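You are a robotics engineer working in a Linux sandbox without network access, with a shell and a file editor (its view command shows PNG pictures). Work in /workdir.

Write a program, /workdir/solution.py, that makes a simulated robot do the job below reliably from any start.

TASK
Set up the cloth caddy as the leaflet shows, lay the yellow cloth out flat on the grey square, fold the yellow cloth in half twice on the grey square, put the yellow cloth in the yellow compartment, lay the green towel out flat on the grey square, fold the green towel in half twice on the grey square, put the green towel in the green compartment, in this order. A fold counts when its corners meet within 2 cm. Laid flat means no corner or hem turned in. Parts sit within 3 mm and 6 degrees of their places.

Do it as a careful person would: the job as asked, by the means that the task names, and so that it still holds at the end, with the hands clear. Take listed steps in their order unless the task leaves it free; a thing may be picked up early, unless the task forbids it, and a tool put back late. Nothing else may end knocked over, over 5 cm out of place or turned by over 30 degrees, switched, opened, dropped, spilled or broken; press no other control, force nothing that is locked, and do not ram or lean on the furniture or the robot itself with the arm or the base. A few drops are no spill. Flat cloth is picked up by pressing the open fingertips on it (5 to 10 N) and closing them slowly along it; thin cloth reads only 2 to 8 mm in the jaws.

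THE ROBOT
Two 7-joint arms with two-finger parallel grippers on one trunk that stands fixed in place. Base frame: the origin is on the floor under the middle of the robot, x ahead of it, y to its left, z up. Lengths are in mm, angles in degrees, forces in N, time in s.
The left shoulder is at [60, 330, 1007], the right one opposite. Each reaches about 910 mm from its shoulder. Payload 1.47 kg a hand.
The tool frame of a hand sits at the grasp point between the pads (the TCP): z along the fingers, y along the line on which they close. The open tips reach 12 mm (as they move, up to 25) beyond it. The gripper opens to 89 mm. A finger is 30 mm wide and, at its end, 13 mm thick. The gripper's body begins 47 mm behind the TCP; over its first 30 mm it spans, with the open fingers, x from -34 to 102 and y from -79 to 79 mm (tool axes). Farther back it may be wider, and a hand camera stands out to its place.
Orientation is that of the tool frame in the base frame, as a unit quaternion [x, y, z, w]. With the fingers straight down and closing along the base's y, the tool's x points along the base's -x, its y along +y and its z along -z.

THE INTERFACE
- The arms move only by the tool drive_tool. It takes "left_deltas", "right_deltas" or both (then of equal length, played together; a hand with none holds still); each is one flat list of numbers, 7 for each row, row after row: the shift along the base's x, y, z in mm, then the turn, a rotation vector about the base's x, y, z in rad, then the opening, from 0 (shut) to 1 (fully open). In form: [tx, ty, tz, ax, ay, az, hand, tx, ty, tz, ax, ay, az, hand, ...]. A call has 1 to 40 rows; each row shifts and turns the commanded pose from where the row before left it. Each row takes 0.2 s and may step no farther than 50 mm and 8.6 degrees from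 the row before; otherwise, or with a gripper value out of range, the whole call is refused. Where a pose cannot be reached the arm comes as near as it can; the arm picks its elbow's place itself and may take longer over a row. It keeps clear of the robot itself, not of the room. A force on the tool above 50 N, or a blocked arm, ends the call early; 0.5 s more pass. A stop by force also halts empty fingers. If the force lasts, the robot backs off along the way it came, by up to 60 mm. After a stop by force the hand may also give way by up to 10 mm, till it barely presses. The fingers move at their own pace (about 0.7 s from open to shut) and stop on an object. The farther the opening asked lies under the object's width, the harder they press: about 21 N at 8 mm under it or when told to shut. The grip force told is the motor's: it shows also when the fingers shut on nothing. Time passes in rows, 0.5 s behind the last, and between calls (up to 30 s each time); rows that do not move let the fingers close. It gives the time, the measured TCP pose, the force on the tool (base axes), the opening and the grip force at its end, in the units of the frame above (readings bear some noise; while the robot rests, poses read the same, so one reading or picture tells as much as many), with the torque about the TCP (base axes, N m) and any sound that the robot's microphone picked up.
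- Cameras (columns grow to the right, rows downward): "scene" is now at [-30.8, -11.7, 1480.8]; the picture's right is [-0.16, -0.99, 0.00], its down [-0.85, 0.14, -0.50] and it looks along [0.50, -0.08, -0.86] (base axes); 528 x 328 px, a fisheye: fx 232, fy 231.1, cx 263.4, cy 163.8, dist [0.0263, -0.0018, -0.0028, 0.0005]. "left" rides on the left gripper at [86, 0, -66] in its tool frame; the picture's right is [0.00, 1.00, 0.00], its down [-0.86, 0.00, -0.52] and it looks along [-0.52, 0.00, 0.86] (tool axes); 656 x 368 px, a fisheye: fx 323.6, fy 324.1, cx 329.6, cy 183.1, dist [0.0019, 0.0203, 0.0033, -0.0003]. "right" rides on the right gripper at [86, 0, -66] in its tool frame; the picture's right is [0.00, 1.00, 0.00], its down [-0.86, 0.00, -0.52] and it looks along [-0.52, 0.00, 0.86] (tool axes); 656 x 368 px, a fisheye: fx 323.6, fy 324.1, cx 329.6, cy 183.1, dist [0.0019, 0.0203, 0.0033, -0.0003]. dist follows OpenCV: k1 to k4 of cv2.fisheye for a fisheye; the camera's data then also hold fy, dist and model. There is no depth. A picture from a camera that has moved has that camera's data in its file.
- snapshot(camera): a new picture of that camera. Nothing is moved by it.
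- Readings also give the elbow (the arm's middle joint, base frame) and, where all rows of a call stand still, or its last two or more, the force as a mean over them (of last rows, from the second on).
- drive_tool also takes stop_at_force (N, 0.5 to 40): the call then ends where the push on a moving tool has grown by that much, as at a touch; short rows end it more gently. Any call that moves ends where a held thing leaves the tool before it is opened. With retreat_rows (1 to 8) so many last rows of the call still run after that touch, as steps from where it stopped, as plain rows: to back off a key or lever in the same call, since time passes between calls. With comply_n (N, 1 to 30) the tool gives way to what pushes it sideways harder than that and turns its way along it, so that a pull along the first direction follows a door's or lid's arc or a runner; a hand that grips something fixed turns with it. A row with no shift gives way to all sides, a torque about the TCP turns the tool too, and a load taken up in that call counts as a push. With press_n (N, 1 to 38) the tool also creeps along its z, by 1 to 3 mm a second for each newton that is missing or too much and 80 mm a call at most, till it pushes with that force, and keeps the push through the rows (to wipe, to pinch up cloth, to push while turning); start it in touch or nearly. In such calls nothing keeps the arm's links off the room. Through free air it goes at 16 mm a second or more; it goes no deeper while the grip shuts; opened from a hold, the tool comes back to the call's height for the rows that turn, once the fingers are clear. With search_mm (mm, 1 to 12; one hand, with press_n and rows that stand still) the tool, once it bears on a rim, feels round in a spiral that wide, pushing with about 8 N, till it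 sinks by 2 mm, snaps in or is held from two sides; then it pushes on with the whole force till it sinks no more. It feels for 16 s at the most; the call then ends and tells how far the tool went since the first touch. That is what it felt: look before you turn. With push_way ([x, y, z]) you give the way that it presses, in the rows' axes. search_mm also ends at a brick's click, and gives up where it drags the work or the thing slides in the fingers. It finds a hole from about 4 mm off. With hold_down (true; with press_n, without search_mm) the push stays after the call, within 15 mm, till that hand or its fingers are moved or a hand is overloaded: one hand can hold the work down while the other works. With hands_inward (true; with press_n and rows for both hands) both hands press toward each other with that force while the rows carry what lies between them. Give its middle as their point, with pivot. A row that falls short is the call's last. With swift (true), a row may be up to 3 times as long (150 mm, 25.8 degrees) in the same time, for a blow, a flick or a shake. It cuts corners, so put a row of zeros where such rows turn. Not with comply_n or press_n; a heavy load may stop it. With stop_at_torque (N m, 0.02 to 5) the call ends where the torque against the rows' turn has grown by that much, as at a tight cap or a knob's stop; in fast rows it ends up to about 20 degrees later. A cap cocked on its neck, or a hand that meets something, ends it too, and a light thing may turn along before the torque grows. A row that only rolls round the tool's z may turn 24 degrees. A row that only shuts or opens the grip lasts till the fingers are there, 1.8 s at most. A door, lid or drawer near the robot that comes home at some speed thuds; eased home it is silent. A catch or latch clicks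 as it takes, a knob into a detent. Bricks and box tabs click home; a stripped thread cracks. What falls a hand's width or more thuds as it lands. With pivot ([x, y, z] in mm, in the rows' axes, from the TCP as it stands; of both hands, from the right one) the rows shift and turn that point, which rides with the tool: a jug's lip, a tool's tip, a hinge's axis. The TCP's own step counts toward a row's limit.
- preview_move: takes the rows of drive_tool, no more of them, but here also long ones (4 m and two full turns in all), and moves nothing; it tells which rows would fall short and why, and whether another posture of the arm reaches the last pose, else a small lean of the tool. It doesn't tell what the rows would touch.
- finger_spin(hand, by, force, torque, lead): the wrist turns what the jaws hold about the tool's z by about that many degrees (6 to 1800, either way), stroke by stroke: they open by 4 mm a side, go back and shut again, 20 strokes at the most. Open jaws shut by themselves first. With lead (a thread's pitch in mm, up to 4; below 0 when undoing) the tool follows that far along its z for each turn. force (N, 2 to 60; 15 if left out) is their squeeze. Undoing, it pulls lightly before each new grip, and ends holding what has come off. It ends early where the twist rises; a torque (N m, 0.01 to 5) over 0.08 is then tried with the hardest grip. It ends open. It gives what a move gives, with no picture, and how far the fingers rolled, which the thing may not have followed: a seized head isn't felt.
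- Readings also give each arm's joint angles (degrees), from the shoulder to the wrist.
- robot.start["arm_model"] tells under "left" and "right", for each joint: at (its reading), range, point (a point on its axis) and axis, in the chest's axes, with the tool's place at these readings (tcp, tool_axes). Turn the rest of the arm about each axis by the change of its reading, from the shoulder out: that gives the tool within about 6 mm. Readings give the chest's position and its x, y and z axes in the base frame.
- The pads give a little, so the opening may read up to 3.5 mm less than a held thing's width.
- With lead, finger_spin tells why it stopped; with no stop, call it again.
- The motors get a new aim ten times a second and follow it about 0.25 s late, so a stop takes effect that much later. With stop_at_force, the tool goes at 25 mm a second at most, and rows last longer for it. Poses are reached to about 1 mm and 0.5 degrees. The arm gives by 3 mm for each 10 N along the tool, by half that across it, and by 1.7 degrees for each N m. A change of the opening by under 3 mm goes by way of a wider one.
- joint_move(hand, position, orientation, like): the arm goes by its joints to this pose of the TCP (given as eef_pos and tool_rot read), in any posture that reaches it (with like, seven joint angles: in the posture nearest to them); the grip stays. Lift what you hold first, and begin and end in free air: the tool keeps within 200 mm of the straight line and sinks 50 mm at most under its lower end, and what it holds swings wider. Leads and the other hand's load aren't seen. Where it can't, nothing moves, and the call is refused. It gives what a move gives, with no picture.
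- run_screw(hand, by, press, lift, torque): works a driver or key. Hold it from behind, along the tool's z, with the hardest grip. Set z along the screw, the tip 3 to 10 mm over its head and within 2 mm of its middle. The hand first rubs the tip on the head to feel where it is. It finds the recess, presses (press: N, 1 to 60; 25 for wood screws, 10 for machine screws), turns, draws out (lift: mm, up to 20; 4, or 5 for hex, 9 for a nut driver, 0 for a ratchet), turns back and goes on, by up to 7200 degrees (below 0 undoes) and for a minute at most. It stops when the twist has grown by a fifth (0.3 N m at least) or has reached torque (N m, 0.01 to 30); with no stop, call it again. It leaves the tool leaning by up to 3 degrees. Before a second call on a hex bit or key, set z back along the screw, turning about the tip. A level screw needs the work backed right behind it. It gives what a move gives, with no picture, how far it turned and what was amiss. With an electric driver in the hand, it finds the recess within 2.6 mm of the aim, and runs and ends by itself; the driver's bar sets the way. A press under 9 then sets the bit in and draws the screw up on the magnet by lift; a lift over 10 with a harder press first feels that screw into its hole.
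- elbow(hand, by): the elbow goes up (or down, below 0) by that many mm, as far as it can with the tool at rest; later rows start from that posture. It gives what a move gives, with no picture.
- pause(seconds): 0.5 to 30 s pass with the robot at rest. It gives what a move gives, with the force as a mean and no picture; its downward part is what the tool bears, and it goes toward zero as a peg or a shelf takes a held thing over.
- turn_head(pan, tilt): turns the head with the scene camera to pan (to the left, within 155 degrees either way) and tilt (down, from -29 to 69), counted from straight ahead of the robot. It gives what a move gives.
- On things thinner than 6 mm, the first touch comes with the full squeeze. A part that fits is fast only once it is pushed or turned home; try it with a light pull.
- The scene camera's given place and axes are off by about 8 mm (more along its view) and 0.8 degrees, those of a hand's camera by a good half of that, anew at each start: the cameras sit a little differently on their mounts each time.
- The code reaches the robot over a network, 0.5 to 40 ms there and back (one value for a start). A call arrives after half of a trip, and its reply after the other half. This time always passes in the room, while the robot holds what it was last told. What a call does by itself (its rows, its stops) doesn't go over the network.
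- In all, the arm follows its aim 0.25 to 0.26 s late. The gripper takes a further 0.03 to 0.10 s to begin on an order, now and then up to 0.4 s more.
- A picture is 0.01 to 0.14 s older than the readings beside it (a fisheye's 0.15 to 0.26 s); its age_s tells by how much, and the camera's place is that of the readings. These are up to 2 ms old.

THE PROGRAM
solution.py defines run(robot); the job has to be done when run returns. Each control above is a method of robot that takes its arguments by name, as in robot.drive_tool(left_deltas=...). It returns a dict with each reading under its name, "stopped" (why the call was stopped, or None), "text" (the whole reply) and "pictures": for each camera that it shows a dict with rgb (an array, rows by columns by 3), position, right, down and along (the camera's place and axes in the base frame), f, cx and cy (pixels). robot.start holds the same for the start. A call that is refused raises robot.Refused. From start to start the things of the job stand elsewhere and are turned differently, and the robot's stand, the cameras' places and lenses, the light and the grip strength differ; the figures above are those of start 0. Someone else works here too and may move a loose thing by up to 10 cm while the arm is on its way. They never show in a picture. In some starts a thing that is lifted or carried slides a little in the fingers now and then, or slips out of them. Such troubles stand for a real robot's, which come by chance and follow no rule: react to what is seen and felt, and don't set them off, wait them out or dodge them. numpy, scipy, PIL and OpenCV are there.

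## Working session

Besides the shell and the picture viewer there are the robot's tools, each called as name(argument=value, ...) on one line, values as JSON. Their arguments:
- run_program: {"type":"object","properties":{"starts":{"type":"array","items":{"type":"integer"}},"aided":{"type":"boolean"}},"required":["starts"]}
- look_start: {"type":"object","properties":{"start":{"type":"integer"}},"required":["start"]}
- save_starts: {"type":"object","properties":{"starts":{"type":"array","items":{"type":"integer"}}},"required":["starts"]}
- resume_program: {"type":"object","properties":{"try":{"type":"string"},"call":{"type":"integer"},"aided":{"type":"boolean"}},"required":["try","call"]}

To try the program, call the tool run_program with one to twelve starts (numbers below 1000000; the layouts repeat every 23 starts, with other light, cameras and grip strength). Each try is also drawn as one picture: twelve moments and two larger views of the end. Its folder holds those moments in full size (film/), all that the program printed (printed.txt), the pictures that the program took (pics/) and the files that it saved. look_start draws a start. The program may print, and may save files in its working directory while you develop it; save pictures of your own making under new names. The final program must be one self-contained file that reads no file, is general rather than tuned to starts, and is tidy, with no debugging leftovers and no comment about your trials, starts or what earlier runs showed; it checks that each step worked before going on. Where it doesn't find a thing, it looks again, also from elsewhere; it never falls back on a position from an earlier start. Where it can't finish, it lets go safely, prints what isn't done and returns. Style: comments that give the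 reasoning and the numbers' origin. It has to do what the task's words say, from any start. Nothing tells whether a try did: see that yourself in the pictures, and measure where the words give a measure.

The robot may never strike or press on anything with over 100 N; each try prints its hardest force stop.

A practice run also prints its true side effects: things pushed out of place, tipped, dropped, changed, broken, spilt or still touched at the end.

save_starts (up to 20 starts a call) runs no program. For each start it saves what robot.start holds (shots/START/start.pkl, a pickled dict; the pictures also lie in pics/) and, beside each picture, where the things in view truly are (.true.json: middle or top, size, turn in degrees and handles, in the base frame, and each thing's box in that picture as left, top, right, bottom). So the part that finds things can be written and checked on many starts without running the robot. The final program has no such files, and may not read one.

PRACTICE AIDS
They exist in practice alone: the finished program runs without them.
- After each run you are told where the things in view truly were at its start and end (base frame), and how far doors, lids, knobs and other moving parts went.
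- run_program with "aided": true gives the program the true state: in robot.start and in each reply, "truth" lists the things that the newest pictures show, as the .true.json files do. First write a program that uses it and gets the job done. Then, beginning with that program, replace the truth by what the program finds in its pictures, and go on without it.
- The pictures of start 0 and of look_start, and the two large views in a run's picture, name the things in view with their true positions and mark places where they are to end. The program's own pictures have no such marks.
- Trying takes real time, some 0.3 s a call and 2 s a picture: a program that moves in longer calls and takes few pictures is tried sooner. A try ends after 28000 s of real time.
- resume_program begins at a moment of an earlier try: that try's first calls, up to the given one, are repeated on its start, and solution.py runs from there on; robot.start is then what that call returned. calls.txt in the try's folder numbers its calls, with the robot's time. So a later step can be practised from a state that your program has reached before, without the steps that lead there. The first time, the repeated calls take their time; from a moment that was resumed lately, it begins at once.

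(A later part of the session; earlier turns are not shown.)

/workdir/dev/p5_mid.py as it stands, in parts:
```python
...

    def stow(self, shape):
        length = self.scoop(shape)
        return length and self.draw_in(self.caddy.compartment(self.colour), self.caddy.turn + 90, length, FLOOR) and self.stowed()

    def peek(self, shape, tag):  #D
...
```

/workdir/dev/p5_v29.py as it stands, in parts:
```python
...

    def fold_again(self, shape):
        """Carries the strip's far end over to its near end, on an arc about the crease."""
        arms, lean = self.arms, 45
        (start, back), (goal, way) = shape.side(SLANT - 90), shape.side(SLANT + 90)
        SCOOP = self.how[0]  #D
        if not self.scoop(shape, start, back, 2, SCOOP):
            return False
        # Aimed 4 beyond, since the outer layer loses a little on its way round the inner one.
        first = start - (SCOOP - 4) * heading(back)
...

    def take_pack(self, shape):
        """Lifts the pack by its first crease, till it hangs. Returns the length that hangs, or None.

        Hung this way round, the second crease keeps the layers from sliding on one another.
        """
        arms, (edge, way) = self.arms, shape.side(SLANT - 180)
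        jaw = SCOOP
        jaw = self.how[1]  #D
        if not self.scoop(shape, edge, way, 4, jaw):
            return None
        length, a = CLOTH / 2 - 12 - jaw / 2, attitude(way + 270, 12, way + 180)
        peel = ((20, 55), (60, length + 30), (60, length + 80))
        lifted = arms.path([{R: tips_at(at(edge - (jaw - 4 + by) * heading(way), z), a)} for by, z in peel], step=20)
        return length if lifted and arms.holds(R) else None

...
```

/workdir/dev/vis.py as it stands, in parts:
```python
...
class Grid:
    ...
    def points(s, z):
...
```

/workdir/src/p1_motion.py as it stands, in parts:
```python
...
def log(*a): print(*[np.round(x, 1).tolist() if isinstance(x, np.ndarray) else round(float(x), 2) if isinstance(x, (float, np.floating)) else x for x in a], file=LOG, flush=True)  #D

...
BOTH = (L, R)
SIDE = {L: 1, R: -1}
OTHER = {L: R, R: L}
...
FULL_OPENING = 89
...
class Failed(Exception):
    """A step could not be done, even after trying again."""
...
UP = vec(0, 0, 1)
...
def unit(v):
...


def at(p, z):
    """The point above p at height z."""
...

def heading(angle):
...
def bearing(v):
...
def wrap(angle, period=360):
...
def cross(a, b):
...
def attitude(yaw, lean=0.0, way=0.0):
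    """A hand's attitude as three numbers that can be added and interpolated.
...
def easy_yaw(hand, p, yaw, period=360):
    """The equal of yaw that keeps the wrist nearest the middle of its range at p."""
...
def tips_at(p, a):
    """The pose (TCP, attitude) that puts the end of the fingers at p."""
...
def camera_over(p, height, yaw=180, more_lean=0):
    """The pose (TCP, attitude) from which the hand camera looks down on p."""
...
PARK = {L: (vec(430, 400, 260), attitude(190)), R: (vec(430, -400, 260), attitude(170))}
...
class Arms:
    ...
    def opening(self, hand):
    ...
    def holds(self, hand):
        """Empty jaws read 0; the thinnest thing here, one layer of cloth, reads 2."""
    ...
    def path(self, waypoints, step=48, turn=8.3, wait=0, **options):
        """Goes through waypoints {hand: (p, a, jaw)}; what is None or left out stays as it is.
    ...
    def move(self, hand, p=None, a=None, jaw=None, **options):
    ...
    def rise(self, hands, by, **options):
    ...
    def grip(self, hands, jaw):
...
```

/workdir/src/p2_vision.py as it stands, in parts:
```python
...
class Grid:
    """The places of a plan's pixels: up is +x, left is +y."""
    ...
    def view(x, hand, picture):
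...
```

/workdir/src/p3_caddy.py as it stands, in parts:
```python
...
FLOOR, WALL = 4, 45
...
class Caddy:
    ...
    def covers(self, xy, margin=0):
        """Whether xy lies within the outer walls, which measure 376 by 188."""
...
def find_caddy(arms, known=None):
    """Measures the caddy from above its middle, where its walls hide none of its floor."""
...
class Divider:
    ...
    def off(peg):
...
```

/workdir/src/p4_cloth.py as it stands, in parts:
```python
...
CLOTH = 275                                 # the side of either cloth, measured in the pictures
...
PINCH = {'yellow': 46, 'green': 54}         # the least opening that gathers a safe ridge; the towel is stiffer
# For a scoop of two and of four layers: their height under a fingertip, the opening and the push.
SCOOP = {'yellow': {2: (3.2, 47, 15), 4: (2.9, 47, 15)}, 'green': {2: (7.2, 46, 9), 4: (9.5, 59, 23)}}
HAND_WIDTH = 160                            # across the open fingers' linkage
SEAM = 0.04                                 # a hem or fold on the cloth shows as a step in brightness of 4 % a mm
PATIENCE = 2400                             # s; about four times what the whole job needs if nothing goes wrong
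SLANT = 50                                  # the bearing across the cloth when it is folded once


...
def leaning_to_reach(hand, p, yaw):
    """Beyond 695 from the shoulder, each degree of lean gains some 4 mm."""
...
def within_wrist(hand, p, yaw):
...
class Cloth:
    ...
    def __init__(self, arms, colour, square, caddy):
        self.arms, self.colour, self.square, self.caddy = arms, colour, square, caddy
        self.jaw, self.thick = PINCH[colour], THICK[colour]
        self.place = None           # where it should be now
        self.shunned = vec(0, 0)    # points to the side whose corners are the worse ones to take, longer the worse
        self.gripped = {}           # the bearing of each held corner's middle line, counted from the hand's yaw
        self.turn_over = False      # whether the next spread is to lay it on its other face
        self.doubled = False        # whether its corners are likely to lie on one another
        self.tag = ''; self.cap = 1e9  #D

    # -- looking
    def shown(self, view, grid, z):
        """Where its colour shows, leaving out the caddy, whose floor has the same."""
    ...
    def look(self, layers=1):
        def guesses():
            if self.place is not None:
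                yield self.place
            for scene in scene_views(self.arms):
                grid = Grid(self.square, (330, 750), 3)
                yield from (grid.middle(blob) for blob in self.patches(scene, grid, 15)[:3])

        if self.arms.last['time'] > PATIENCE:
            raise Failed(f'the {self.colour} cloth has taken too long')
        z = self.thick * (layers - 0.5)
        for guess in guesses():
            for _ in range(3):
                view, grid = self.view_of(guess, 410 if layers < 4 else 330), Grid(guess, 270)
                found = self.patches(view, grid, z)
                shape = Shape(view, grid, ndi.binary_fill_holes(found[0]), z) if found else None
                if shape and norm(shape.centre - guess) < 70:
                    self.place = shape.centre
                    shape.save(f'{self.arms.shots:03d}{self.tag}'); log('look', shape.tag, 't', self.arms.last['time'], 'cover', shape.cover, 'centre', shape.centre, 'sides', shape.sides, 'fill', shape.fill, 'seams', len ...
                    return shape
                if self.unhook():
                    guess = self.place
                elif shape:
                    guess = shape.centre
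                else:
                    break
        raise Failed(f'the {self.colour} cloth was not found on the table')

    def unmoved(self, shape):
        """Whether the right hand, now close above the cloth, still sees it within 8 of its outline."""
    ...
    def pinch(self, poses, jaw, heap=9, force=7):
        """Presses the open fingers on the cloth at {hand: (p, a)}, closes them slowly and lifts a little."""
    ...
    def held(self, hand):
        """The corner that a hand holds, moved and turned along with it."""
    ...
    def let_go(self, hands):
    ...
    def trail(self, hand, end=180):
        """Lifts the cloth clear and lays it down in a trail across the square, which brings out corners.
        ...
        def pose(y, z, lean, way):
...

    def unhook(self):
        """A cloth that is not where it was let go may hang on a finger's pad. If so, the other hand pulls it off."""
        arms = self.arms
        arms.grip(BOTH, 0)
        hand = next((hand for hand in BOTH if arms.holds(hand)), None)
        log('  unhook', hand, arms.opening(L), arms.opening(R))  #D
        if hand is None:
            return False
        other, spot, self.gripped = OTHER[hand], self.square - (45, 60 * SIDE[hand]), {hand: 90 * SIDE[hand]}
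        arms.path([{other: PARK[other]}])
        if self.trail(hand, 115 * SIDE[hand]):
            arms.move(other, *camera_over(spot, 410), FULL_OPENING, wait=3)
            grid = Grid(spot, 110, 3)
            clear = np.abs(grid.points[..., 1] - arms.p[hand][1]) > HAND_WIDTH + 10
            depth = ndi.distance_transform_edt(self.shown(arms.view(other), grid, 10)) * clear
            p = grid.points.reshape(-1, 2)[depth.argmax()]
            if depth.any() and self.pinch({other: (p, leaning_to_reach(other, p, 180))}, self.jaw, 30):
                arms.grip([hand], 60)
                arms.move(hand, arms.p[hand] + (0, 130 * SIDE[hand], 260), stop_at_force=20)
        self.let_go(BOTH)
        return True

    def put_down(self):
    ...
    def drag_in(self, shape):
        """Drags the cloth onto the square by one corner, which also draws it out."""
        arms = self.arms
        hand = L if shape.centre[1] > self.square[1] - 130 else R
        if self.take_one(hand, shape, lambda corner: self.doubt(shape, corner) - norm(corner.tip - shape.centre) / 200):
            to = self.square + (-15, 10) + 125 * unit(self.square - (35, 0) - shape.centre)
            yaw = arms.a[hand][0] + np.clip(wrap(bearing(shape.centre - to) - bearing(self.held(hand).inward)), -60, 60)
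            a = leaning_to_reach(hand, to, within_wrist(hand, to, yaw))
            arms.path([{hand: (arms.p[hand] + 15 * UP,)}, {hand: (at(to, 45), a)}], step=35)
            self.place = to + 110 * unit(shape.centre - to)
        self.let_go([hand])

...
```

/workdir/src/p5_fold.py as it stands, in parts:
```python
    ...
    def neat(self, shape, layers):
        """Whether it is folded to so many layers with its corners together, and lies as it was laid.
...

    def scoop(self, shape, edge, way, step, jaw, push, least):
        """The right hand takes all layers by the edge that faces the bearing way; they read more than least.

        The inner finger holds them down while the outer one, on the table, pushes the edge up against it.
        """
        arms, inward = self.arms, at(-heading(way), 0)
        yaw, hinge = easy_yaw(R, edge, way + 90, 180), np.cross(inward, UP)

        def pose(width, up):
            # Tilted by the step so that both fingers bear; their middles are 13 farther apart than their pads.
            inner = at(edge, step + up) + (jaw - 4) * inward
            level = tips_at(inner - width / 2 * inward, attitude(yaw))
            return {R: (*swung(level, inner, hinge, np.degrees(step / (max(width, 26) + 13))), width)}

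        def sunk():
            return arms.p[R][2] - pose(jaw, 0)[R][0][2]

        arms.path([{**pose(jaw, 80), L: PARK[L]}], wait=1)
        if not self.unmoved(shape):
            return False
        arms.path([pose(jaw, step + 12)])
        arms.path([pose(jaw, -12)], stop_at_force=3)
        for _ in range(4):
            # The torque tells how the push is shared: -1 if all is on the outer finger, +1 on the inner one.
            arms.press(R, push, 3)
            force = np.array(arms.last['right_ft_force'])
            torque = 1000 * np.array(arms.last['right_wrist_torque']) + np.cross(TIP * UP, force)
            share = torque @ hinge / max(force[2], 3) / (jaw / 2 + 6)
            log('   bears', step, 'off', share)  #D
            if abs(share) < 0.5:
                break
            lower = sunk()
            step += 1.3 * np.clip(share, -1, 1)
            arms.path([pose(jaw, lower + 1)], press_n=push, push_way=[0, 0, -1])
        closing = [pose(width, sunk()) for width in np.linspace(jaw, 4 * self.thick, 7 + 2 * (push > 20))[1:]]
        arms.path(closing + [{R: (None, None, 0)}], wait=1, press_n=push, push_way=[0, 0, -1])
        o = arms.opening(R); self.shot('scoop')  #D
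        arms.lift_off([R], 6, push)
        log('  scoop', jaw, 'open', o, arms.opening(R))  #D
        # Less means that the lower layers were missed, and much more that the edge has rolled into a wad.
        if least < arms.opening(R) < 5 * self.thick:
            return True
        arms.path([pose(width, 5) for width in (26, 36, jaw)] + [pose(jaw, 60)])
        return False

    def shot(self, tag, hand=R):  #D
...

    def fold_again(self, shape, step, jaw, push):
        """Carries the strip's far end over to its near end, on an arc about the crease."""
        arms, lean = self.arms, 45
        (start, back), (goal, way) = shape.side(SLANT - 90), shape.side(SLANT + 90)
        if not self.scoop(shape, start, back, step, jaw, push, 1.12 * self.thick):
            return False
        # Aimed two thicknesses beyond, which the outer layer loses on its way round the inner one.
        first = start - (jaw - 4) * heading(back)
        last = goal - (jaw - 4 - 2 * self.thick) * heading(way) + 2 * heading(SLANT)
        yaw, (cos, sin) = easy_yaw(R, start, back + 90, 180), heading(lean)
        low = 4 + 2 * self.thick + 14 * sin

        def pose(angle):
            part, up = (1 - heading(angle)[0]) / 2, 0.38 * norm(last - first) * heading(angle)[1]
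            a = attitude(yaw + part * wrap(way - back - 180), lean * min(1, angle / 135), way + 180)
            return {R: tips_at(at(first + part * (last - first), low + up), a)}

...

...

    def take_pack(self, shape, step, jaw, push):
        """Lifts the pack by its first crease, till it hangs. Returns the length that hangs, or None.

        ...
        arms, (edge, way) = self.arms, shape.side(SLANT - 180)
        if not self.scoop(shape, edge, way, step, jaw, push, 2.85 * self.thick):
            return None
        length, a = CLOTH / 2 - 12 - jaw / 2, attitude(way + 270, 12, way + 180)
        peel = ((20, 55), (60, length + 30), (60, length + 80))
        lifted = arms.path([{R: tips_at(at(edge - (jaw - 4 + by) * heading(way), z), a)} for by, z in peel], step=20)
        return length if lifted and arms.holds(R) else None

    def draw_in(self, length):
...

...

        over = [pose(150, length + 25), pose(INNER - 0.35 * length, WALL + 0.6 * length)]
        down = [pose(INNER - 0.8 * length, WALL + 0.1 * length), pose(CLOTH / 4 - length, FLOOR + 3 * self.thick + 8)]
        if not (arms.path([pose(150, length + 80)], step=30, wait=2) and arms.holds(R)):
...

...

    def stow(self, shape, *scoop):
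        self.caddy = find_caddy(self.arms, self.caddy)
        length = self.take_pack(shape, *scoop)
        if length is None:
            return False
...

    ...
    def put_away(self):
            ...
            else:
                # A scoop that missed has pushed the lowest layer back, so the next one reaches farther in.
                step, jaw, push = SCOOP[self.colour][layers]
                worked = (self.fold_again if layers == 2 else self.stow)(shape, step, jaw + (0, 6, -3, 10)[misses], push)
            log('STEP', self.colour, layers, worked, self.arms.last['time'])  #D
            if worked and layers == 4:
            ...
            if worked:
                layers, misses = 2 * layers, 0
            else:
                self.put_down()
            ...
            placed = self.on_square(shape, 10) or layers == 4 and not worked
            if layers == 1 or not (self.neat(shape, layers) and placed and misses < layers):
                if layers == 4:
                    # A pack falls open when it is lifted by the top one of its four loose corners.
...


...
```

```bash
cd /workdir/src; cp p4_cloth.py ../dev/p4_v37.py; cp p5_fold.py ../dev/p5_v37.py; python3 - <<'EOF'
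def sub(path, pairs):
    s = open(path).read()
    for old, new in pairs:
        assert s.count(old) == 1, (s.count(old), old)
        s = s.replace(old, new)
    open(path, 'w').write(s)

sub('p4_cloth.py', [
('''# For a scoop of two and of four layers: their height under a fingertip, the opening and the push.
SCOOP = {'yellow': {2: (3.2, 47, 15), 4: (2.9, 47, 15)}, 'green': {2: (7.2, 46, 9), 4: (9.5, 59, 23)}}
''', ''),
('''PATIENCE = 2400                             # s; about four times what the whole job needs if nothing goes wrong
SLANT = 50                                  # the bearing across the cloth when it is folded once
''', '''PATIENCE = 2000                             # s; about three times what the whole job needs if nothing goes wrong
SLANT = 50                                  # the bearing across the cloth when it is folded once


@dataclass
class Scoop:
    """How several layers are taken by their edge: one finger holds them down, the other pushes them up into a ridge."""
    step: float                     # their height under a fingertip
    jaw: float                      # wide enough for the ridge to lift the lowest layer between the pads
    push: float                     # hard enough for the lowest layer not to slide under the finger
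    least: float                    # what the jaws have to read, in layers; a pack needs clearly more than three
    shares: tuple = (-0.5, 0.5)     # of the push: -1 if all is on the outer finger, +1 on the inner one


# The yellow pack's edge is so low that the outer finger rides over it unless it bears most of the push.
SCOOP = {'yellow': {2: Scoop(3.2, 47, 15, 1.12), 4: Scoop(3.2, 47, 15, 3.3, (-0.6, -0.26))},
         'green': {2: Scoop(7.2, 46, 9, 1.12), 4: Scoop(9.5, 76, 23, 3.3)}}
'''),
('''        self.doubled = False        # whether its corners are likely to lie on one another
''', '''        self.doubled = False        # whether its corners are likely to lie on one another
        self.scuffs = 0             # how often a scoop has missed the edge that is to be taken next
'''),
('''                if self.unhook():
                    guess = self.place
''', '''                hand = self.hooked()
                if hand:
                    self.unhook(hand)
                    guess = self.place
'''),
('''    def unhook(self):
        """A cloth that is not where it was let go may hang on a finger's pad. If so, the other hand pulls it off."""
        arms = self.arms
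        arms.grip(BOTH, 0)
        hand = next((hand for hand in BOTH if arms.holds(hand)), None)
        log('  unhook', hand, arms.opening(L), arms.opening(R))  #D
        if hand is None:
            return False
        other, spot, self.gripped = OTHER[hand], self.square - (45, 60 * SIDE[hand]), {hand: 90 * SIDE[hand]}
        arms.path([{other: PARK[other]}])
        if self.trail(hand, 115 * SIDE[hand]):
            arms.move(other, *camera_over(spot, 410), FULL_OPENING, wait=3)
            grid = Grid(spot, 110, 3)
            clear = np.abs(grid.points[..., 1] - arms.p[hand][1]) > HAND_WIDTH + 10
            depth = ndi.distance_transform_edt(self.shown(arms.view(other), grid, 10)) * clear
            p = grid.points.reshape(-1, 2)[depth.argmax()]
            if depth.any() and self.pinch({other: (p, leaning_to_reach(other, p, 180))}, self.jaw, 30):
                arms.grip([hand], 60)
                arms.move(hand, arms.p[hand] + (0, 130 * SIDE[hand], 260), stop_at_force=20)
        self.let_go(BOTH)
        return True
''', '''    def hooked(self):
        """A cloth that is not where it was let go may hang on a finger's pad. Returns that hand, or None."""
        self.arms.grip(BOTH, 0)
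        log('  hooked', self.arms.opening(L), self.arms.opening(R))  #D
        return next((hand for hand in BOTH if self.arms.holds(hand)), None)

    def unhook(self, hand):
        """The other hand holds the cloth on the square while this one pulls itself free, harder each time."""
        arms, other, spot = self.arms, OTHER[hand], self.square - (45, 60 * SIDE[hand])
        for force in (20, 30, 38):
            self.gripped = {hand: 90 * SIDE[hand]}
            arms.path([{other: PARK[other]}])
            if self.trail(hand, 115 * SIDE[hand]):
                arms.move(other, *camera_over(spot, 410), FULL_OPENING, wait=3)
                grid = Grid(spot, 110, 3)
                clear = np.abs(grid.points[..., 1] - arms.p[hand][1]) > HAND_WIDTH + 10
                depth = ndi.distance_transform_edt(self.shown(arms.view(other), grid, 10)) * clear
                p = grid.points.reshape(-1, 2)[depth.argmax()]
                if depth.any() and self.pinch({other: (p, leaning_to_reach(other, p, 180))}, self.jaw, 30):
                    arms.grip([hand], FULL_OPENING)
                    arms.move(hand, arms.p[hand] + (0, 130 * SIDE[hand], 260), stop_at_force=force)
            self.let_go(BOTH)
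            if self.hooked() != hand:
                return
        raise Failed(f'the {self.colour} cloth stays caught on a finger')
'''),
('''            yaw = arms.a[hand][0] + np.clip(wrap(bearing(shape.centre - to) - bearing(self.held(hand).inward)), -60, 60)
            a = leaning_to_reach(hand, to, within_wrist(hand, to, yaw))
            arms.path([{hand: (arms.p[hand] + 15 * UP,)}, {hand: (at(to, 45), a)}], step=35)
            self.place = to + 110 * unit(shape.centre - to)
''', '''            if self.caddy.covers(np.linspace(arms.p[hand][:2], to, 20), 20).any():
                # From beyond the caddy it is lifted over, or it would take the caddy along.
                arms.rise([hand], 300)
                self.trail(hand)
            else:
                yaw = arms.a[hand][0] + np.clip(wrap(bearing(shape.centre - to) - bearing(self.held(hand).inward)), -60, 60)
                a = leaning_to_reach(hand, to, within_wrist(hand, to, yaw))
                arms.path([{hand: (arms.p[hand] + 15 * UP,)}, {hand: (at(to, 45), a)}], step=35)
                self.place = to + 110 * unit(shape.centre - to)
'''),
])

sub('p5_fold.py', [
('''    def scoop(self, shape, edge, way, step, jaw, push, least):
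        """The right hand takes all layers by the edge that faces the bearing way; they read more than least.

        The inner finger holds them down while the outer one, on the table, pushes the edge up against it.
        """
        arms, inward = self.arms, at(-heading(way), 0)
        yaw, hinge = easy_yaw(R, edge, way + 90, 180), np.cross(inward, UP)
''', '''    def scoop(self, shape, edge, way, layers):
        """The right hand takes all layers by the edge that faces the bearing way. Returns how far in, or None."""
        arms, kind, inward = self.arms, SCOOP[self.colour][layers], at(-heading(way), 0)
        yaw, hinge = easy_yaw(R, edge, way + 90, 180), np.cross(inward, UP)
        # A scoop that missed has pushed the lowest layer back, so the next one reaches farther in.
        step, jaw, push = kind.step, kind.jaw + 6 * self.scuffs, kind.push
        depth = jaw - 4
'''),
('''            inner = at(edge, step + up) + (jaw - 4) * inward
''', '''            inner = at(edge, step + up) + depth * inward
'''),
('''        if not self.unmoved(shape):
            return False
        arms.path([pose(jaw, step + 12)])''', '''        if not self.unmoved(shape):
            return None
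        arms.path([pose(jaw, step + 12)])'''),
('''            # The torque tells how the push is shared: -1 if all is on the outer finger, +1 on the inner one.
''', '''            # The torque about the fingertips tells how the two share the push.
'''),
('''            if abs(share) < 0.5:
                break
            lower = sunk()
            step += 1.3 * np.clip(share, -1, 1)
''', '''            if kind.shares[0] < share < kind.shares[1]:
                break
            lower = sunk()
            step += 1.3 * np.clip(share - np.mean(kind.shares), -1, 1)
'''),
('''        if least < arms.opening(R) < 5 * self.thick:
            return True
        arms.path([pose(width, 5) for width in (26, 36, jaw)] + [pose(jaw, 60)])
        return False
''', '''        if kind.least < arms.opening(R) / self.thick < 5:
            return depth
        self.scuffs += 1
        arms.path([pose(width, 5) for width in (26, 36, jaw)] + [pose(jaw, 60)])
        return None
'''),
('''    def fold_again(self, shape, step, jaw, push):''', '''    def fold_again(self, shape):'''),
('''        if not self.scoop(shape, start, back, step, jaw, push, 1.12 * self.thick):
            return False
        # Aimed two thicknesses beyond, which the outer layer loses on its way round the inner one.
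        first = start - (jaw - 4) * heading(back)
        last = goal - (jaw - 4 - 2 * self.thick) * heading(way) + 2 * heading(SLANT)
''', '''        depth = self.scoop(shape, start, back, 2)
        if depth is None:
            return False
        # Aimed a little beyond, by what the outer layer loses on its way round the inner one.
        first = start - depth * heading(back)
        last = goal - (depth - 1.6 * self.thick) * heading(way) + 4 * heading(SLANT)
'''),
('''    def take_pack(self, shape, step, jaw, push):''', '''    def take_pack(self, shape):'''),
('''        if not self.scoop(shape, edge, way, step, jaw, push, 2.85 * self.thick):
            return None
        length, a = CLOTH / 2 - 12 - jaw / 2, attitude(way + 270, 12, way + 180)
        peel = ((20, 55), (60, length + 30), (60, length + 80))
        lifted = arms.path([{R: tips_at(at(edge - (jaw - 4 + by) * heading(way), z), a)} for by, z in peel], step=20)
''', '''        depth = self.scoop(shape, edge, way, 4)
        if depth is None:
            return None
        length, a = CLOTH / 2 - depth + 2 * self.thick, attitude(way + 270, 12, way + 180)
        peel = ((20, 55), (0.6 * length, length + 30), (0.6 * length, length + 80))
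        lifted = arms.path([{R: tips_at(at(edge - (depth + by) * heading(way), z), a)} for by, z in peel], step=20)
'''),
('''pose(CLOTH / 4 - length, FLOOR + 3 * self.thick + 8)]''', '''pose(CLOTH / 4 - length - 5, FLOOR + 3 * self.thick + 8)]'''),
('''    def stow(self, shape, *scoop):
        self.caddy = find_caddy(self.arms, self.caddy)
        length = self.take_pack(shape, *scoop)
''', '''    def stow(self, shape):
        self.caddy = find_caddy(self.arms, self.caddy)
        length = self.take_pack(shape)
'''),
('''                # A scoop that missed has pushed the lowest layer back, so the next one reaches farther in.
                step, jaw, push = SCOOP[self.colour][layers]
                worked = (self.fold_again if layers == 2 else self.stow)(shape, step, jaw + (0, 6, -3, 10)[misses], push)
''', '''                worked = self.fold_again(shape) if layers == 2 else self.stow(shape)
'''),
('''                layers, misses = 2 * layers, 0
''', '''                layers, misses, self.scuffs = 2 * layers, 0, 0
'''),
('''            if layers == 1 or not (self.neat(shape, layers) and placed and misses < layers):
''', '''            # An edge that two scoops have scuffed hides layers that no longer lie together.
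            if layers == 1 or not (self.neat(shape, layers) and placed and misses < 4 and self.scuffs < 2):
'''),
])
EOF
cat p2_vision.py
```

```text
# ---------------------------------------------------------------- pictures

class View:
    """A picture with its fisheye camera; mount corrects the camera's place (mm) and axes (degrees)."""

    def __init__(self, picture, level, mount):
        self.picture, self.rgb = picture, np.asarray(picture['rgb'])
        axes = Rot.from_matrix(np.array([picture['right'], picture['down'], picture['along']], float).T)
        self.eye = np.array(picture['position']) - level * UP + axes.apply(mount[:3])
        self.axes = (axes * Rot.from_rotvec(np.radians(mount[3:]))).as_matrix()
        self.focal, self.centre = vec(picture['f'], picture['fy']), vec(picture['cx'], picture['cy'])

    def bend(self, angle):
        return angle * np.polyval([*self.picture['dist'][::-1], 1], angle * angle)

    def project(self, points):
        q = (points - self.eye) @ self.axes
        r = norm(q[..., :2]) + 1e-9
        angle = np.minimum(np.arctan2(r, q[..., 2]), 1.7)   # the lens model holds only in front
        return q[..., :2] * (self.bend(angle) / r)[..., None] * self.focal + self.centre

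    def ray(self, pixels):
        d = (pixels - self.centre) / self.focal
        angle = r = norm(d) + 1e-9
        for _ in range(6):
            angle = angle - (self.bend(angle) - r)
        return np.concatenate([d * (np.sin(angle) / r)[..., None], np.cos(angle)[..., None]], -1) @ self.axes.T

    def onto(self, pixels, z):
        """Where the pixels' rays meet the height z, as x and y."""
        d = self.ray(pixels)
        return (self.eye + d * ((z - self.eye[2]) / d[..., 2])[..., None])[..., :2]

    def shows(self, pixels):
        return np.all((pixels > 4) & (pixels < np.array(self.rgb.shape[1::-1]) - 5), -1)

    def sample(self, image, xy, z):
        pixels = self.project(np.dstack([xy, np.full(xy.shape[:2], z)])).astype(np.float32)
        return cv2.remap(image, pixels[..., 0], pixels[..., 1], cv2.INTER_LINEAR)

    def plan(self, image, grid, z):
        """The image as seen straight from above, true to scale for things at height z."""
        return self.sample(image, grid.points, z)

    def within(self, grid, z):
        """The places of a plan that the picture shows, short of its very border."""
        return ndi.binary_erosion(self.plan(np.ones(self.rgb.shape[:2], np.float32), grid, z) > 0.99, iterations=2)

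    def whiteness(self):
        """Brightness, less twice the colour: high for the square and the caddy."""
        rgb = self.rgb.astype(np.float32)
        return np.maximum(2 * rgb.min(-1) - rgb.max(-1), 0)

    def paleness(self):
        """Warm brightness where there is little colour: 12 to 35 % more on the cream divider than on the square or the caddy."""
        rgb = self.rgb.astype(np.float32)
        return (2 * rgb[..., 0] - rgb[..., 2]) * np.clip(5 * rgb.min(-1) / (rgb.max(-1) + 1) - 2.5, 0, 1)

    def chroma(self, colour):
        """Mixes in proportion across an edge, so it places edges well; but it varies with the light."""
        r, g, b = np.moveaxis(self.rgb.astype(np.float32), -1, 0)
        return (r + g) / 2 - b if colour == 'yellow' else g - (r + b) / 2

    def colourness(self, colour):
        """About 1 on the colour and 0 off it, in light or shade: ratios, scaled by the cloths' own."""
        r, g, b = np.moveaxis(cv2.GaussianBlur(self.rgb, (0, 0), 0.7).astype(np.float32), -1, 0)
        if colour == 'yellow':
            return np.where((g > 0.62 * r) & (r > 0.95 * g), (np.minimum(r, 1.2 * g) - b) / (r + 12), 0) / 0.8
        return (g - np.maximum(r, 0.9 * b)) / (g + 10) / 0.42

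    def edge(self, image, starts, z, way, reach):
        """The pixels where the image falls most steeply along way, within reach of each start."""
        t = np.arange(-reach, reach + 0.1, 0.25)
        profiles = self.sample(image, starts[:, None] + t[:, None] * way, z)
        fall = -ndi.gaussian_filter1d(profiles, 3, axis=1, order=1, mode='nearest')
        k, each = np.clip(fall.argmax(1), 1, len(t) - 2), np.arange(len(starts))
        before, peak, after = fall[each, k - 1], fall[each, k], fall[each, k + 1]
        shift = t[k] + 0.125 * (before - after) / np.minimum(before - 2 * peak + after, -1e-6)
        pixels = self.project(np.c_[starts + shift[:, None] * way, np.full(len(starts), z)])
        peak *= self.shows(pixels) & (np.abs(shift) < reach - 1)
        return pixels[peak > 0.55 * max(np.percentile(peak, 90), 2 * np.median(np.abs(fall)))]


class Grid:
    """The places of a plan's pixels: up is +x, left is +y."""

    def __init__(self, centre, half, mm=1.0):
        self.centre, self.mm = centre[:2], mm
        self.half = np.round(np.broadcast_to(half, 2) / mm).astype(int)
        rows, columns = np.indices(2 * self.half + 1)
        self.points = self.xy(np.dstack([columns, rows]))

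    def xy(self, pixels):
        return self.centre - (pixels[..., ::-1] - self.half) * self.mm

    def blobs(self, mask, least, most=np.inf):
        """The mask's connected parts with an area (mm2) in that range, each as a mask."""
        labels, _ = ndi.label(mask)
        areas = np.bincount(labels.ravel()) * self.mm ** 2
        return [labels == k for k in range(1, len(areas)) if least < areas[k] < most]

    def middle(self, mask):
        return self.points[mask].mean(0)


def oblong(points):
    """The smallest rectangle round the points: its middle, length, width and bearing."""
    middle, (a, b), angle = cv2.minAreaRect(points.astype(np.float32))
    return vec(*middle), max(a, b), min(a, b), angle + 90 * (b > a)


# ---------------------------------------------------------------- the square, and the cameras' mounts

SQUARE = 175    # half the grey square's side, as measured in the pictures


def spot_square(view, near, reach):
    """The middle of the square: the place that is bright just inside all four sides, dark outside."""
    grid = Grid(near, np.add(reach, SQUARE + 30), 2.5)
    plan = np.log(view.plan(view.whiteness(), grid, 0) + 10)
    # A cloth may lie on an edge, and the caddy's floors are close to one: what is coloured has no say.
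    weight = 0.001 + (view.plan(np.maximum(view.colourness('yellow'), view.colourness('green')), grid, 0) < 0.3)
    slack = view.eye[2] / 40    # an uncalibrated camera's errors grow with its distance
    inner, outer, band = (int(mm / grid.mm) for mm in (SQUARE - slack, SQUARE + slack, 1.6 * SQUARE))
    contrasts = []
    for axis in (0, 1):
        size = np.roll((4, band), axis)
        bands = ndi.uniform_filter(plan * weight, size) / ndi.uniform_filter(weight, size)
        contrasts += [np.roll(bands, way * inner, axis) - np.roll(bands, way * outer, axis) for way in (1, -1)]
    score = np.min(contrasts, 0) + np.mean(contrasts, 0)
    score[np.any(np.abs(grid.points - near) > reach, -1)] = 0
    return grid.points.reshape(-1, 2)[score.argmax()] if score.max() > 0.6 else None


def fit_mounts(pictures, centre, level):
    """Finds the hand cameras' mounting errors, such that all pictures show one and the same square.

    The unknowns: the square's x, y, turn and half side, then six for each camera.
    """
    def view(x, hand, picture):
        return View(picture, level, x[4:10] if hand == L else x[10:])

    def misses(x):
        out = [(view(x, hand, picture).onto(pixels, 0) - x[:2]) @ heading(x[2] + side) - x[3]
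               for hand, picture, side, pixels in seen]
        # A weak pull toward no error, at about three times the errors that the description gives.
        return np.r_[np.concatenate(out), x[4:] / np.tile([12, 12, 12, 1.5, 1.5, 1.5], 2)]

    x = np.r_[centre, 0, SQUARE, np.zeros(12)]
    for reach in (22, 6, 3):
        seen = []
        for hand, picture in pictures:
            v = view(x, hand, picture)
            for side in (0, 90, 180, 270):
                out, along = heading(x[2] + side), heading(x[2] + side + 90)
                starts = x[:2] + out * x[3] + np.linspace(-160, 160, 33)[:, None] * along
                seen.append((hand, picture, side, v.edge(v.whiteness(), starts, 0, out, reach)))
        fit = least_squares(misses, x, loss='cauchy', f_scale=reach / 6, x_scale='jac')
        x = fit.x
    log('mounts', np.round(x, 2).tolist(), np.median(np.abs(fit.fun)), len(fit.fun))  #D
    # Some 200 points are found on a free side; with a side missing, the fit would be of something else.
    fewest = min(sum(len(pixels) for _, _, s, pixels in seen if s == side) for side in (0, 90, 180, 270))
    log('fewest', fewest)  #D
    return x if fewest > 60 and np.median(np.abs(fit.fun)) < 0.8 else None


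def scene_views(arms):
    """Pictures of the whole table with the hands out of the way, the head turned anew for each."""
    arms.path([PARK], wait=2)
    yield arms.view('scene')
    for pan in (0, -25, 25):
        arms.robot.turn_head(pan=pan, tilt=55)
        arms.robot.pause(seconds=0.5)
        yield arms.view('scene')


def survey(arms):
    """Finds the square and the table's height, and calibrates the hand cameras on the square."""
    for scene in scene_views(arms):
        square = spot_square(scene, vec(600, 0), (250, 450))
        if square is not None:
            square = spot_square(arms.look(L, square, 440), square, 65)
        if square is None:
            continue
        arms.path([PARK])
        arms.level += arms.feel(R, at(square - (60, 60), 0), attitude(200), 4)
        log('level', arms.level)  #D
        for hand in BOTH:
            arms.sync(hand)
        # High and low, slanted and turned both ways: so each error shows differently.
        poses = ((-140, 115, 140, 0, 0), (-40, 60, 330, 65, -22), (110, 140, 230, 0, -22), (0, 0, 440, 0, 0), (-60, 90, 330, -80, -10))
        pictures = [(hand, arms.look(hand, square + (x, SIDE[hand] * y), z, 180 + SIDE[hand] * turn, lean).picture)
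                    for hand in (R, L) for x, y, z, turn, lean in poses[hand == L:]]
        x = fit_mounts(pictures, square, arms.level)
        if x is not None:
            arms.mount.update({L: x[4:10], R: x[10:]})
            return x[:2]
    raise Failed('the grey square was not found')
```

```bash
cd /workdir/src; sed -n 1,330p p3_caddy.py
```

```text
# ---------------------------------------------------------------- the caddy and its parts

# Sizes measured in calibrated pictures. The caddy's own x runs from its yellow to its green end.
END = {'yellow': -1, 'green': 1}
FLOOR, WALL = 4, 45
INNER = 89                                  # from a compartment's middle to its walls
PATCH_AT, PATCH_HALF = 93.3, (79, 78)       # the compartments' coloured floors
SOCKET_AT, SOCKET_TOP = (70, -107), 32      # the sockets are on the outside of one long wall
DIVIDER_LONG, DIVIDER_HIGH = 178, 50
REST_FLOOR = 5                              # the divider stands this high in its slotted rest
HEAD_RADIUS, HEAD_LONG, STEM_RADIUS, PEG_LONG = 11, 26, 5, 42


class Caddy:
    def __init__(self, centre, turn):
        self.centre, self.turn = centre, turn

    def point(self, x, y):
        return self.centre + x * heading(self.turn) + y * heading(self.turn + 90)

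    def compartment(self, colour):
        return self.point(END[colour] * PATCH_AT, 0)

    def socket(self, colour):
        return self.point(END[colour] * SOCKET_AT[0], SOCKET_AT[1])

    def covers(self, xy, margin=0):
        """Whether xy lies within the outer walls, which measure 376 by 188."""
        d = xy - self.centre
        return (np.abs(d @ heading(self.turn)) < 188 + margin) & (np.abs(d @ heading(self.turn + 90)) < 94 + margin)

    def near_wall(self, xy, margin):
        return self.covers(xy, margin) & ~self.covers(xy, -margin - 4)


def spot_caddy(view, near, reach):
    """A yellow and a green patch side by side, at the distance of the caddy's floors."""
    grid = Grid(near, reach, 2.5)
    found = [[grid.middle(blob) for blob in grid.blobs(view.plan(view.colourness(colour), grid, FLOOR) > 0.5, 9000, 36000)]
             for colour in END]
    pairs = [(abs(norm(green - yellow) - 2 * PATCH_AT), yellow, green) for yellow in found[0] for green in found[1]]
    for off, yellow, green in sorted(pairs, key=lambda pair: pair[0]):
        # Between the floors runs a light strip; between two heaps of cloth there is dark table.
        strip = view.sample(view.whiteness(), np.linspace(yellow, green, 60)[None], FLOOR)
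        if off < 30 and strip.max() > 0.45 * np.percentile(view.whiteness(), 90):
            return Caddy((yellow + green) / 2, bearing(green - yellow))
    return None


def fit_caddy(view, caddy):
    """Places the caddy by the eight edges of its coloured floors."""
    x = np.r_[caddy.centre, caddy.turn]
    for reach in (14, 4):
        edges = []
        for colour in END:
            for side in (0, 90, 180, 270):
                out, half = heading(x[2] + side), PATCH_HALF[side // 90 % 2]
                starts = Caddy(x[:2], x[2]).compartment(colour) + out * half
                starts = starts + np.linspace(-68, 68, 18)[:, None] * heading(x[2] + side + 90)
                edges.append((colour, side, half, view.onto(view.edge(view.chroma(colour), starts, FLOOR, out, reach), FLOOR)))
        # The fourth unknown, a scale, takes up what the camera's height is off by.
        fit = least_squares(lambda x: np.concatenate([
            (x[:2] + (points - x[:2]) * x[3] - Caddy(x[:2], x[2]).compartment(colour)) @ heading(x[2] + side) - half
            for colour, side, half, points in edges]), np.r_[x, 1], loss='cauchy', f_scale=reach / 8)
        x = fit.x[:3]
    log('caddy', np.round(fit.x, 3).tolist(), np.median(np.abs(fit.fun)), len(fit.fun))  #D
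    return Caddy(x[:2], x[2]) if len(fit.fun) > 40 and np.median(np.abs(fit.fun)) < 1 else None


def find_caddy(arms, known=None):
    """Measures the caddy from above its middle, where its walls hide none of its floor."""
    def guesses():
        yield known
        for scene in scene_views(arms):
            yield spot_caddy(scene, vec(620, 0), (330, 800))

    for caddy in guesses():
        for _ in range(3 if caddy else 0):
            view = arms.look(R, caddy.centre, 300, easy_yaw(R, caddy.centre, caddy.turn + 270))
            caddy = spot_caddy(view, caddy.centre, 330)
            caddy = caddy and fit_caddy(view, caddy)
            if caddy is None:
                break
            if norm(caddy.centre - view.eye[:2]) < 30:
                if not arms.holds(R):
                    arms.untwist(R)
                return caddy
    raise Failed('the caddy was not found')


def search_views(arms, caddy):
    """Pictures of the table round the caddy, first of the side on which its parts are laid out."""
    for x, y, yaw in ((0, -230, 90), (80, -230, 180), (-110, -230, 180), (0, -60, 90), (-40, -400, 120), (0, 200, 200), (-40, 330, 260)):
        p = caddy.centre + (x, y)
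        yield arms.look(R, p, 340, easy_yaw(R, p, yaw))


@dataclass
class Divider:
    middle: np.ndarray      # of what is uppermost: its top edge or, if it has fallen, a face
    along: np.ndarray
    fallen: bool = False

    def yaw(self, hand):
        return easy_yaw(hand, self.middle, bearing(self.along), 180)


def spot_top_edge(view, caddy):
    """The standing divider, a thin line paler than all next to it, and the width of what shows of it."""
    top = REST_FLOOR + DIVIDER_HIGH
    grid = Grid(view.eye, (view.eye[2] - top) * 0.9, 0.5)
    pale, seen = view.plan(view.paleness(), grid, top), view.within(grid, top)
    for level in (0.7, 0.86):   # the first places its ends better, the second parts it from light ground
        mask = (pale > level * ndi.maximum_filter(pale, 13)) & (pale > 0.55 * pale.max())
        for blob in sorted(grid.blobs(mask, 300, 9000), key=lambda blob: norm(grid.middle(blob) - grid.centre)):
            middle, length, width, angle = oblong(grid.points[blob])
            if abs(length - DIVIDER_LONG) < 12 and width < 35 and seen[blob].all() and not caddy.near_wall(middle, 15):
                log('divider', level, middle, length, width, angle)  #D
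                return Divider(at(middle, top), at(heading(angle), 0)), width
    return None, np.inf


def fit_face(view, rays, start):
    """Fits a place and three angles, such that the rays meet the edges of the divider's face."""
    def misses(x):
        axes = Rot.from_euler('ZYX', x[3:], degrees=True).as_matrix()
        eye, d = (view.eye - x[:3]) @ axes, rays @ axes
        return np.max(np.abs(eye[:2] - d[:, :2] * eye[2] / d[:, 2:]) - (DIVIDER_LONG / 2, DIVIDER_HIGH / 2), 1)

    fit = least_squares(misses, start, loss='soft_l1', f_scale=0.5, max_nfev=40)
    return np.abs(fit.fun).mean(), fit.x


def spot_face(view):
    """The fallen divider: a pale oblong, at whatever level of brightness it parts from the ground."""
    grid, fits = Grid(view.eye, view.eye[2] * 0.9), []
    seen = view.within(grid, WALL / 2)
    # Strips under 11 wide, such as the caddy's rims, are cut off.
    pale = ndi.grey_opening(cv2.blur(view.plan(view.paleness(), grid, WALL / 2), (3, 3)), 11)
    for level in np.r_[0.5, 0.6, 0.65, 0.7:0.97:0.025] * pale.max():
        for blob in grid.blobs(pale > level, 2500, 14000):
            middle, length, width, angle = oblong(grid.points[blob])
            if seen[blob].all() and 2.8 < length / width < 12 and blob.sum() > 0.8 * length * width:
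                outline = grid.points[blob & ~ndi.binary_erosion(blob)][::3]
                rays = np.c_[outline, np.full(len(outline), WALL / 2)] - view.eye
                fits.append(fit_face(view, rays, np.r_[middle, WALL / 2, angle, 0, 0]))
    # It can lie no higher than on the caddy's walls.
    fits = [(miss, x) for miss, x in fits if miss < 1 and -8 < x[2] < WALL + 15]
    if not fits:
        return None
    miss, x = min(fits, key=lambda fit: fit[0])
    log('face', miss, x, len(fits))  #D
    return Divider(x[:3], Rot.from_euler('ZY', x[3:5], degrees=True).apply([1, 0, 0]), fallen=True)


def find_divider(arms, caddy, known=None):
    """Looks from straight above it, in the attitude in which the hand will grip, till two pictures agree."""
    def guesses():
        yield known
        for view in search_views(arms, caddy):
            yield spot_top_edge(view, caddy)[0] or spot_face(view)

    for divider in guesses():
        for _ in range(4 if divider else 0):
            before, view = divider.middle, arms.look(R, divider.middle, 250, divider.yaw(R))
            divider, width = spot_top_edge(view, caddy)
            # Upright and right below the camera, it shows nothing but its thickness of 4.
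            if width > 7 or norm((divider.middle - before)[:2]) > 60:
                divider = spot_face(view) or divider
            if divider is None:
                break
            if norm((divider.middle - before)[:2]) < 6 and (width < 16 or divider.fallen):
                return divider
    raise Failed('the divider was not found')


def holding_divider(p, bottom, yaw):
    """The hand's pose on the divider. The ends of the fingers go 26 below its top, 8 above the rest."""
    return tips_at(at(p, bottom + DIVIDER_HIGH - 26), attitude(yaw, CAMERA_LEAN, yaw + 180))


def insert_divider(arms, caddy):
    """Slips the held divider into its slots, one end first. True if it went down to the floor.

    It has 1 mm of play at each end, no more than the arm's steps. So one lower corner dips into its
    slot well clear of the wall and then slides up to the wall; that leaves all the play to the other.
    """
    yaw = easy_yaw(R, caddy.centre, caddy.turn + 270)
    axis = at(heading(caddy.turn), 0)

    def pose(x, y, z, tilt, turn=0):
        corner = at(caddy.point(x, y - DIVIDER_LONG / 2), z)
        return swung(swung(holding_divider(caddy.point(x, y), z, yaw), corner, axis, tilt), corner, UP, turn)

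    for x in (0, 1.5, -1.5, 3, -3):
        if not arms.settle(R, *pose(x, 4, WALL + 14, 7)):
            return False
        entered = arms.move(R, *pose(x, 4, WALL - 7, 7), step=1.5, stop_at_force=3)
        log('  dip', x, entered, arms.place(R) - pose(x, 4, WALL, 7)[0], arms.last['right_ft_force'], arms.last['right_wrist_torque'])  #D
        if entered:
            break
    else:
        return False
    # Aimed 2 beyond the wall, the corner keeps bearing on it: the caddy gives way at 3 N.
    for turn in (0, 0.6, -0.6, 0, 1.2, -1.2):
        arms.move(R, *pose(x, -3, WALL - 7, 7, turn), step=2, wait=1)
        level = pose(x, -3.5, WALL - 7, 0, turn)
        arms.path([{R: level}, {R: pose(x, -3.5, WALL - 14, 0, turn)}], step=1.2, stop_at_force=4)
        log('  level', turn, arms.last['stopped'] is None, arms.place(R) - pose(x, -3.5, WALL, 0)[0], arms.a[R], arms.last['right_ft_force'], arms.last['right_wrist_torque'])  #D
        # Level and 6 below the rim, the other end is in, even if the slots' rubbing stopped the hand.
        if norm(arms.a[R][1:] - level[1][1:]) < 0.8 and arms.place(R)[2] < level[0][2] + 1:
            for _ in range(2):
                arms.move(R, *pose(x, -2.5, FLOOR - 2, 0, turn), step=3, stop_at_force=6)
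                log('  down', arms.place(R) - pose(x, -2.5, FLOOR, 0)[0], arms.last['right_ft_force'], arms.last['right_wrist_torque'])  #D
                if arms.place(R)[2] < level[0][2] - 20:
                    return True
            return False
    return False


def take_divider(arms, divider):
    # The fingers keep the lean of the look, so the camera's errors are the same as over the caddy.
    bottom = divider.middle[2] - DIVIDER_HIGH
    arms.settle(R, *holding_divider(divider.middle, bottom + 40, divider.yaw(R)), 30)
    if arms.move(R, *holding_divider(divider.middle, bottom, divider.yaw(R)), stop_at_force=5):
        arms.grip([R], 0)
    log('  grip', arms.opening(R), arms.last['right_ft_force'], arms.last['right_wrist_torque'], arms.place(R) - arms.p[R])  #D
    arms.rise([R], 16, step=6)
    arms.rise([R], 85)


def stand_divider_in_caddy(arms, caddy, off=0):
    """Stands the divider, held by off from its middle, along the coloured floors and pushes it level.

    It may have slid or swivelled in the fingers; there it can be seen and gripped afresh.
    """
    yaw = easy_yaw(R, caddy.centre, caddy.turn + 180)
    arms.path([{R: holding_divider(caddy.point(off, 0), bottom, yaw)} for bottom in (110, 45)])
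    arms.move(R, arms.p[R] - 48 * UP, stop_at_force=3)
    arms.press(R, 12, 10)
    log('  levelled', arms.place(R) - holding_divider(caddy.point(off, 0), FLOOR, yaw)[0], arms.last['right_ft_force'], arms.last['right_wrist_torque'])  #D
    arms.grip([R], 30)
    arms.lift_off([R], 70, 12)
    return Divider(at(caddy.centre, FLOOR + DIVIDER_HIGH), at(heading(caddy.turn), 0))


def common_ground(square):
    """A place on the square, which is still empty, that both hands reach well."""
    return square + (-45, 35)


def pinch_divider(arms, hand, p, yaw):
    """Lifts the fallen divider across its width at p. Returns the hand's place and turn at the grip, or None."""
    a = attitude(yaw, lean_to_reach(hand, p, yaw + 180), yaw + 180)
    arms.path([{hand: (*tips_at(at(p, 110), a), DIVIDER_HIGH + 14), OTHER[hand]: PARK[OTHER[hand]]}])
    arms.settle(hand, *tips_at(at(p, max(p[2] + 20, WALL + 8)), a))
    if not arms.move(hand, *tips_at(p - 16 * UP, a), stop_at_force=3):
        arms.press(hand, 3, 2)
    depth = tips_at(p, a)[0][2] - arms.place(hand)[2]
    if depth > 0:
        arms.path([{hand: (None, None, jaw)} for jaw in (DIVIDER_HIGH + 7, DIVIDER_HIGH, 0)], wait=2)
    log('  pinch divider', hand, p, a, 'depth', depth, arms.opening(hand), arms.place(hand), arms.last[hand + '_ft_force'])  #D
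    if abs(arms.opening(hand) - DIVIDER_HIGH) > 5:
        arms.grip([hand], DIVIDER_HIGH + 14)
    grip = arms.place(hand), arms.turned(hand)
    arms.lift_off([hand], 10, 5)
    arms.rise([hand], 90, step=20)
    return grip if arms.holds(hand) else None


def lay_divider_on_square(arms, divider, caddy, square):
    """Takes the fallen divider to where both hands reach it. Returns where it should now be."""
    yaw, across = divider.yaw(R), heading(divider.yaw(R) + 90)
    for off in (0, 35, -35, 60, -60):
        p = divider.middle + off * divider.along
        fingers = np.array([p[:2] + 38 * side * across + 12 * end * heading(yaw) for side in (-1, 1) for end in (-1, 1)])
        if caddy.near_wall(fingers, 7).any() or lean_to_reach(R, p, yaw + 180) > 20:
            continue
        if pinch_divider(arms, R, p, yaw):
            # Turned to lie along x, and level again if it lay on a slope.
            slope = np.degrees(np.arcsin(divider.along[2])) * np.sign(divider.along[:2] @ heading(yaw))
            a = attitude(180, max(norm(arms.a[R][1:]) + slope, -12), 0)
            goal = common_ground(square) - (off * divider.along[:2] @ heading(yaw), 0)
            arms.path([{R: tips_at(at(goal, z), a)} for z in (120, 35)], step=30)
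            arms.move(R, *tips_at(at(goal, -5), a), stop_at_force=3)
            log('  laid divider', arms.place(R), arms.opening(R))  #D
            arms.grip([R], DIVIDER_HIGH + 20)
            arms.rise([R], 90)
            return Divider(at(common_ground(square), 4), vec(1, 0, 0), fallen=True)
    # There is no room for a finger beside it, or it is too far out: a fingertip on it draws it clear.
    p = divider.middle
    way = across * np.sign(across @ (caddy.centre - p[:2])) * (1 if caddy.covers(p[:2]) else -1)
    if radius(R, p) > WRIST_REACH:
        way = -heading(azimuth(R, p))
    a = attitude(180 + azimuth(R, p), lean_to_reach(R, p, azimuth(R, p)), azimuth(R, p))
    log('  drag divider', p, way)  #D
    arms.path([{R: (*tips_at(at(p, z), a), 0)} for z in (110, WALL + 20)])
    arms.move(R, *tips_at(p - 10 * UP, a), stop_at_force=3)
    arms.move(R, arms.p[R] + 30 * at(way, 0), step=5, press_n=4, push_way=[0, 0, -1])
    arms.lift_off([R], 100, 4)
    return divider


def raise_divider(arms, divider, caddy, square):
    """The left hand lifts the flat divider by its middle, and the right one takes its near end by the faces.

    Each hand leans 45 degrees outward; the right one's body, leaning back, keeps clear of the far end.
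    Returns where the divider should now be.
    """
    grip = pinch_divider(arms, L, at(divider.middle, 4), divider.yaw(L))
    if grip is None:
        return divider
    # Where the divider's middle is in the hand; the grip has centred it across its width.
    offset = grip[1].inv().apply(at(divider.middle, 2) - grip[0]) * (1, 0, 1)
    meeting, a, off = at(common_ground(square), 110), attitude(180, 45, -90), -60

    def right(above):
        upright = holding_divider(meeting + (off, 0, 0), meeting[2] - DIVIDER_HIGH / 2 + above, 180)
        return swung(upright, meeting, vec(1, 0, 0), 45)

    arms.settle(L, meeting - rotation(a).apply(offset), a)
    arms.path([{R: (*right(130), 30)}])
    if arms.holds(L) and arms.settle(R, *right(45)) and arms.move(R, *right(0), stop_at_force=5):
        arms.grip([R], 0)
    log('  handover', offset, arms.opening(L), arms.opening(R), arms.last['left_ft_force'], arms.last['right_ft_force'], arms.place(R) - right(0)[0])  #D
    cv2.imwrite(f'peek{arms.shots:03d}hand.png', arms.view('scene').rgb[..., ::-1])  #D
    if not arms.holds(R):
        # It goes back on the table for another try.
```

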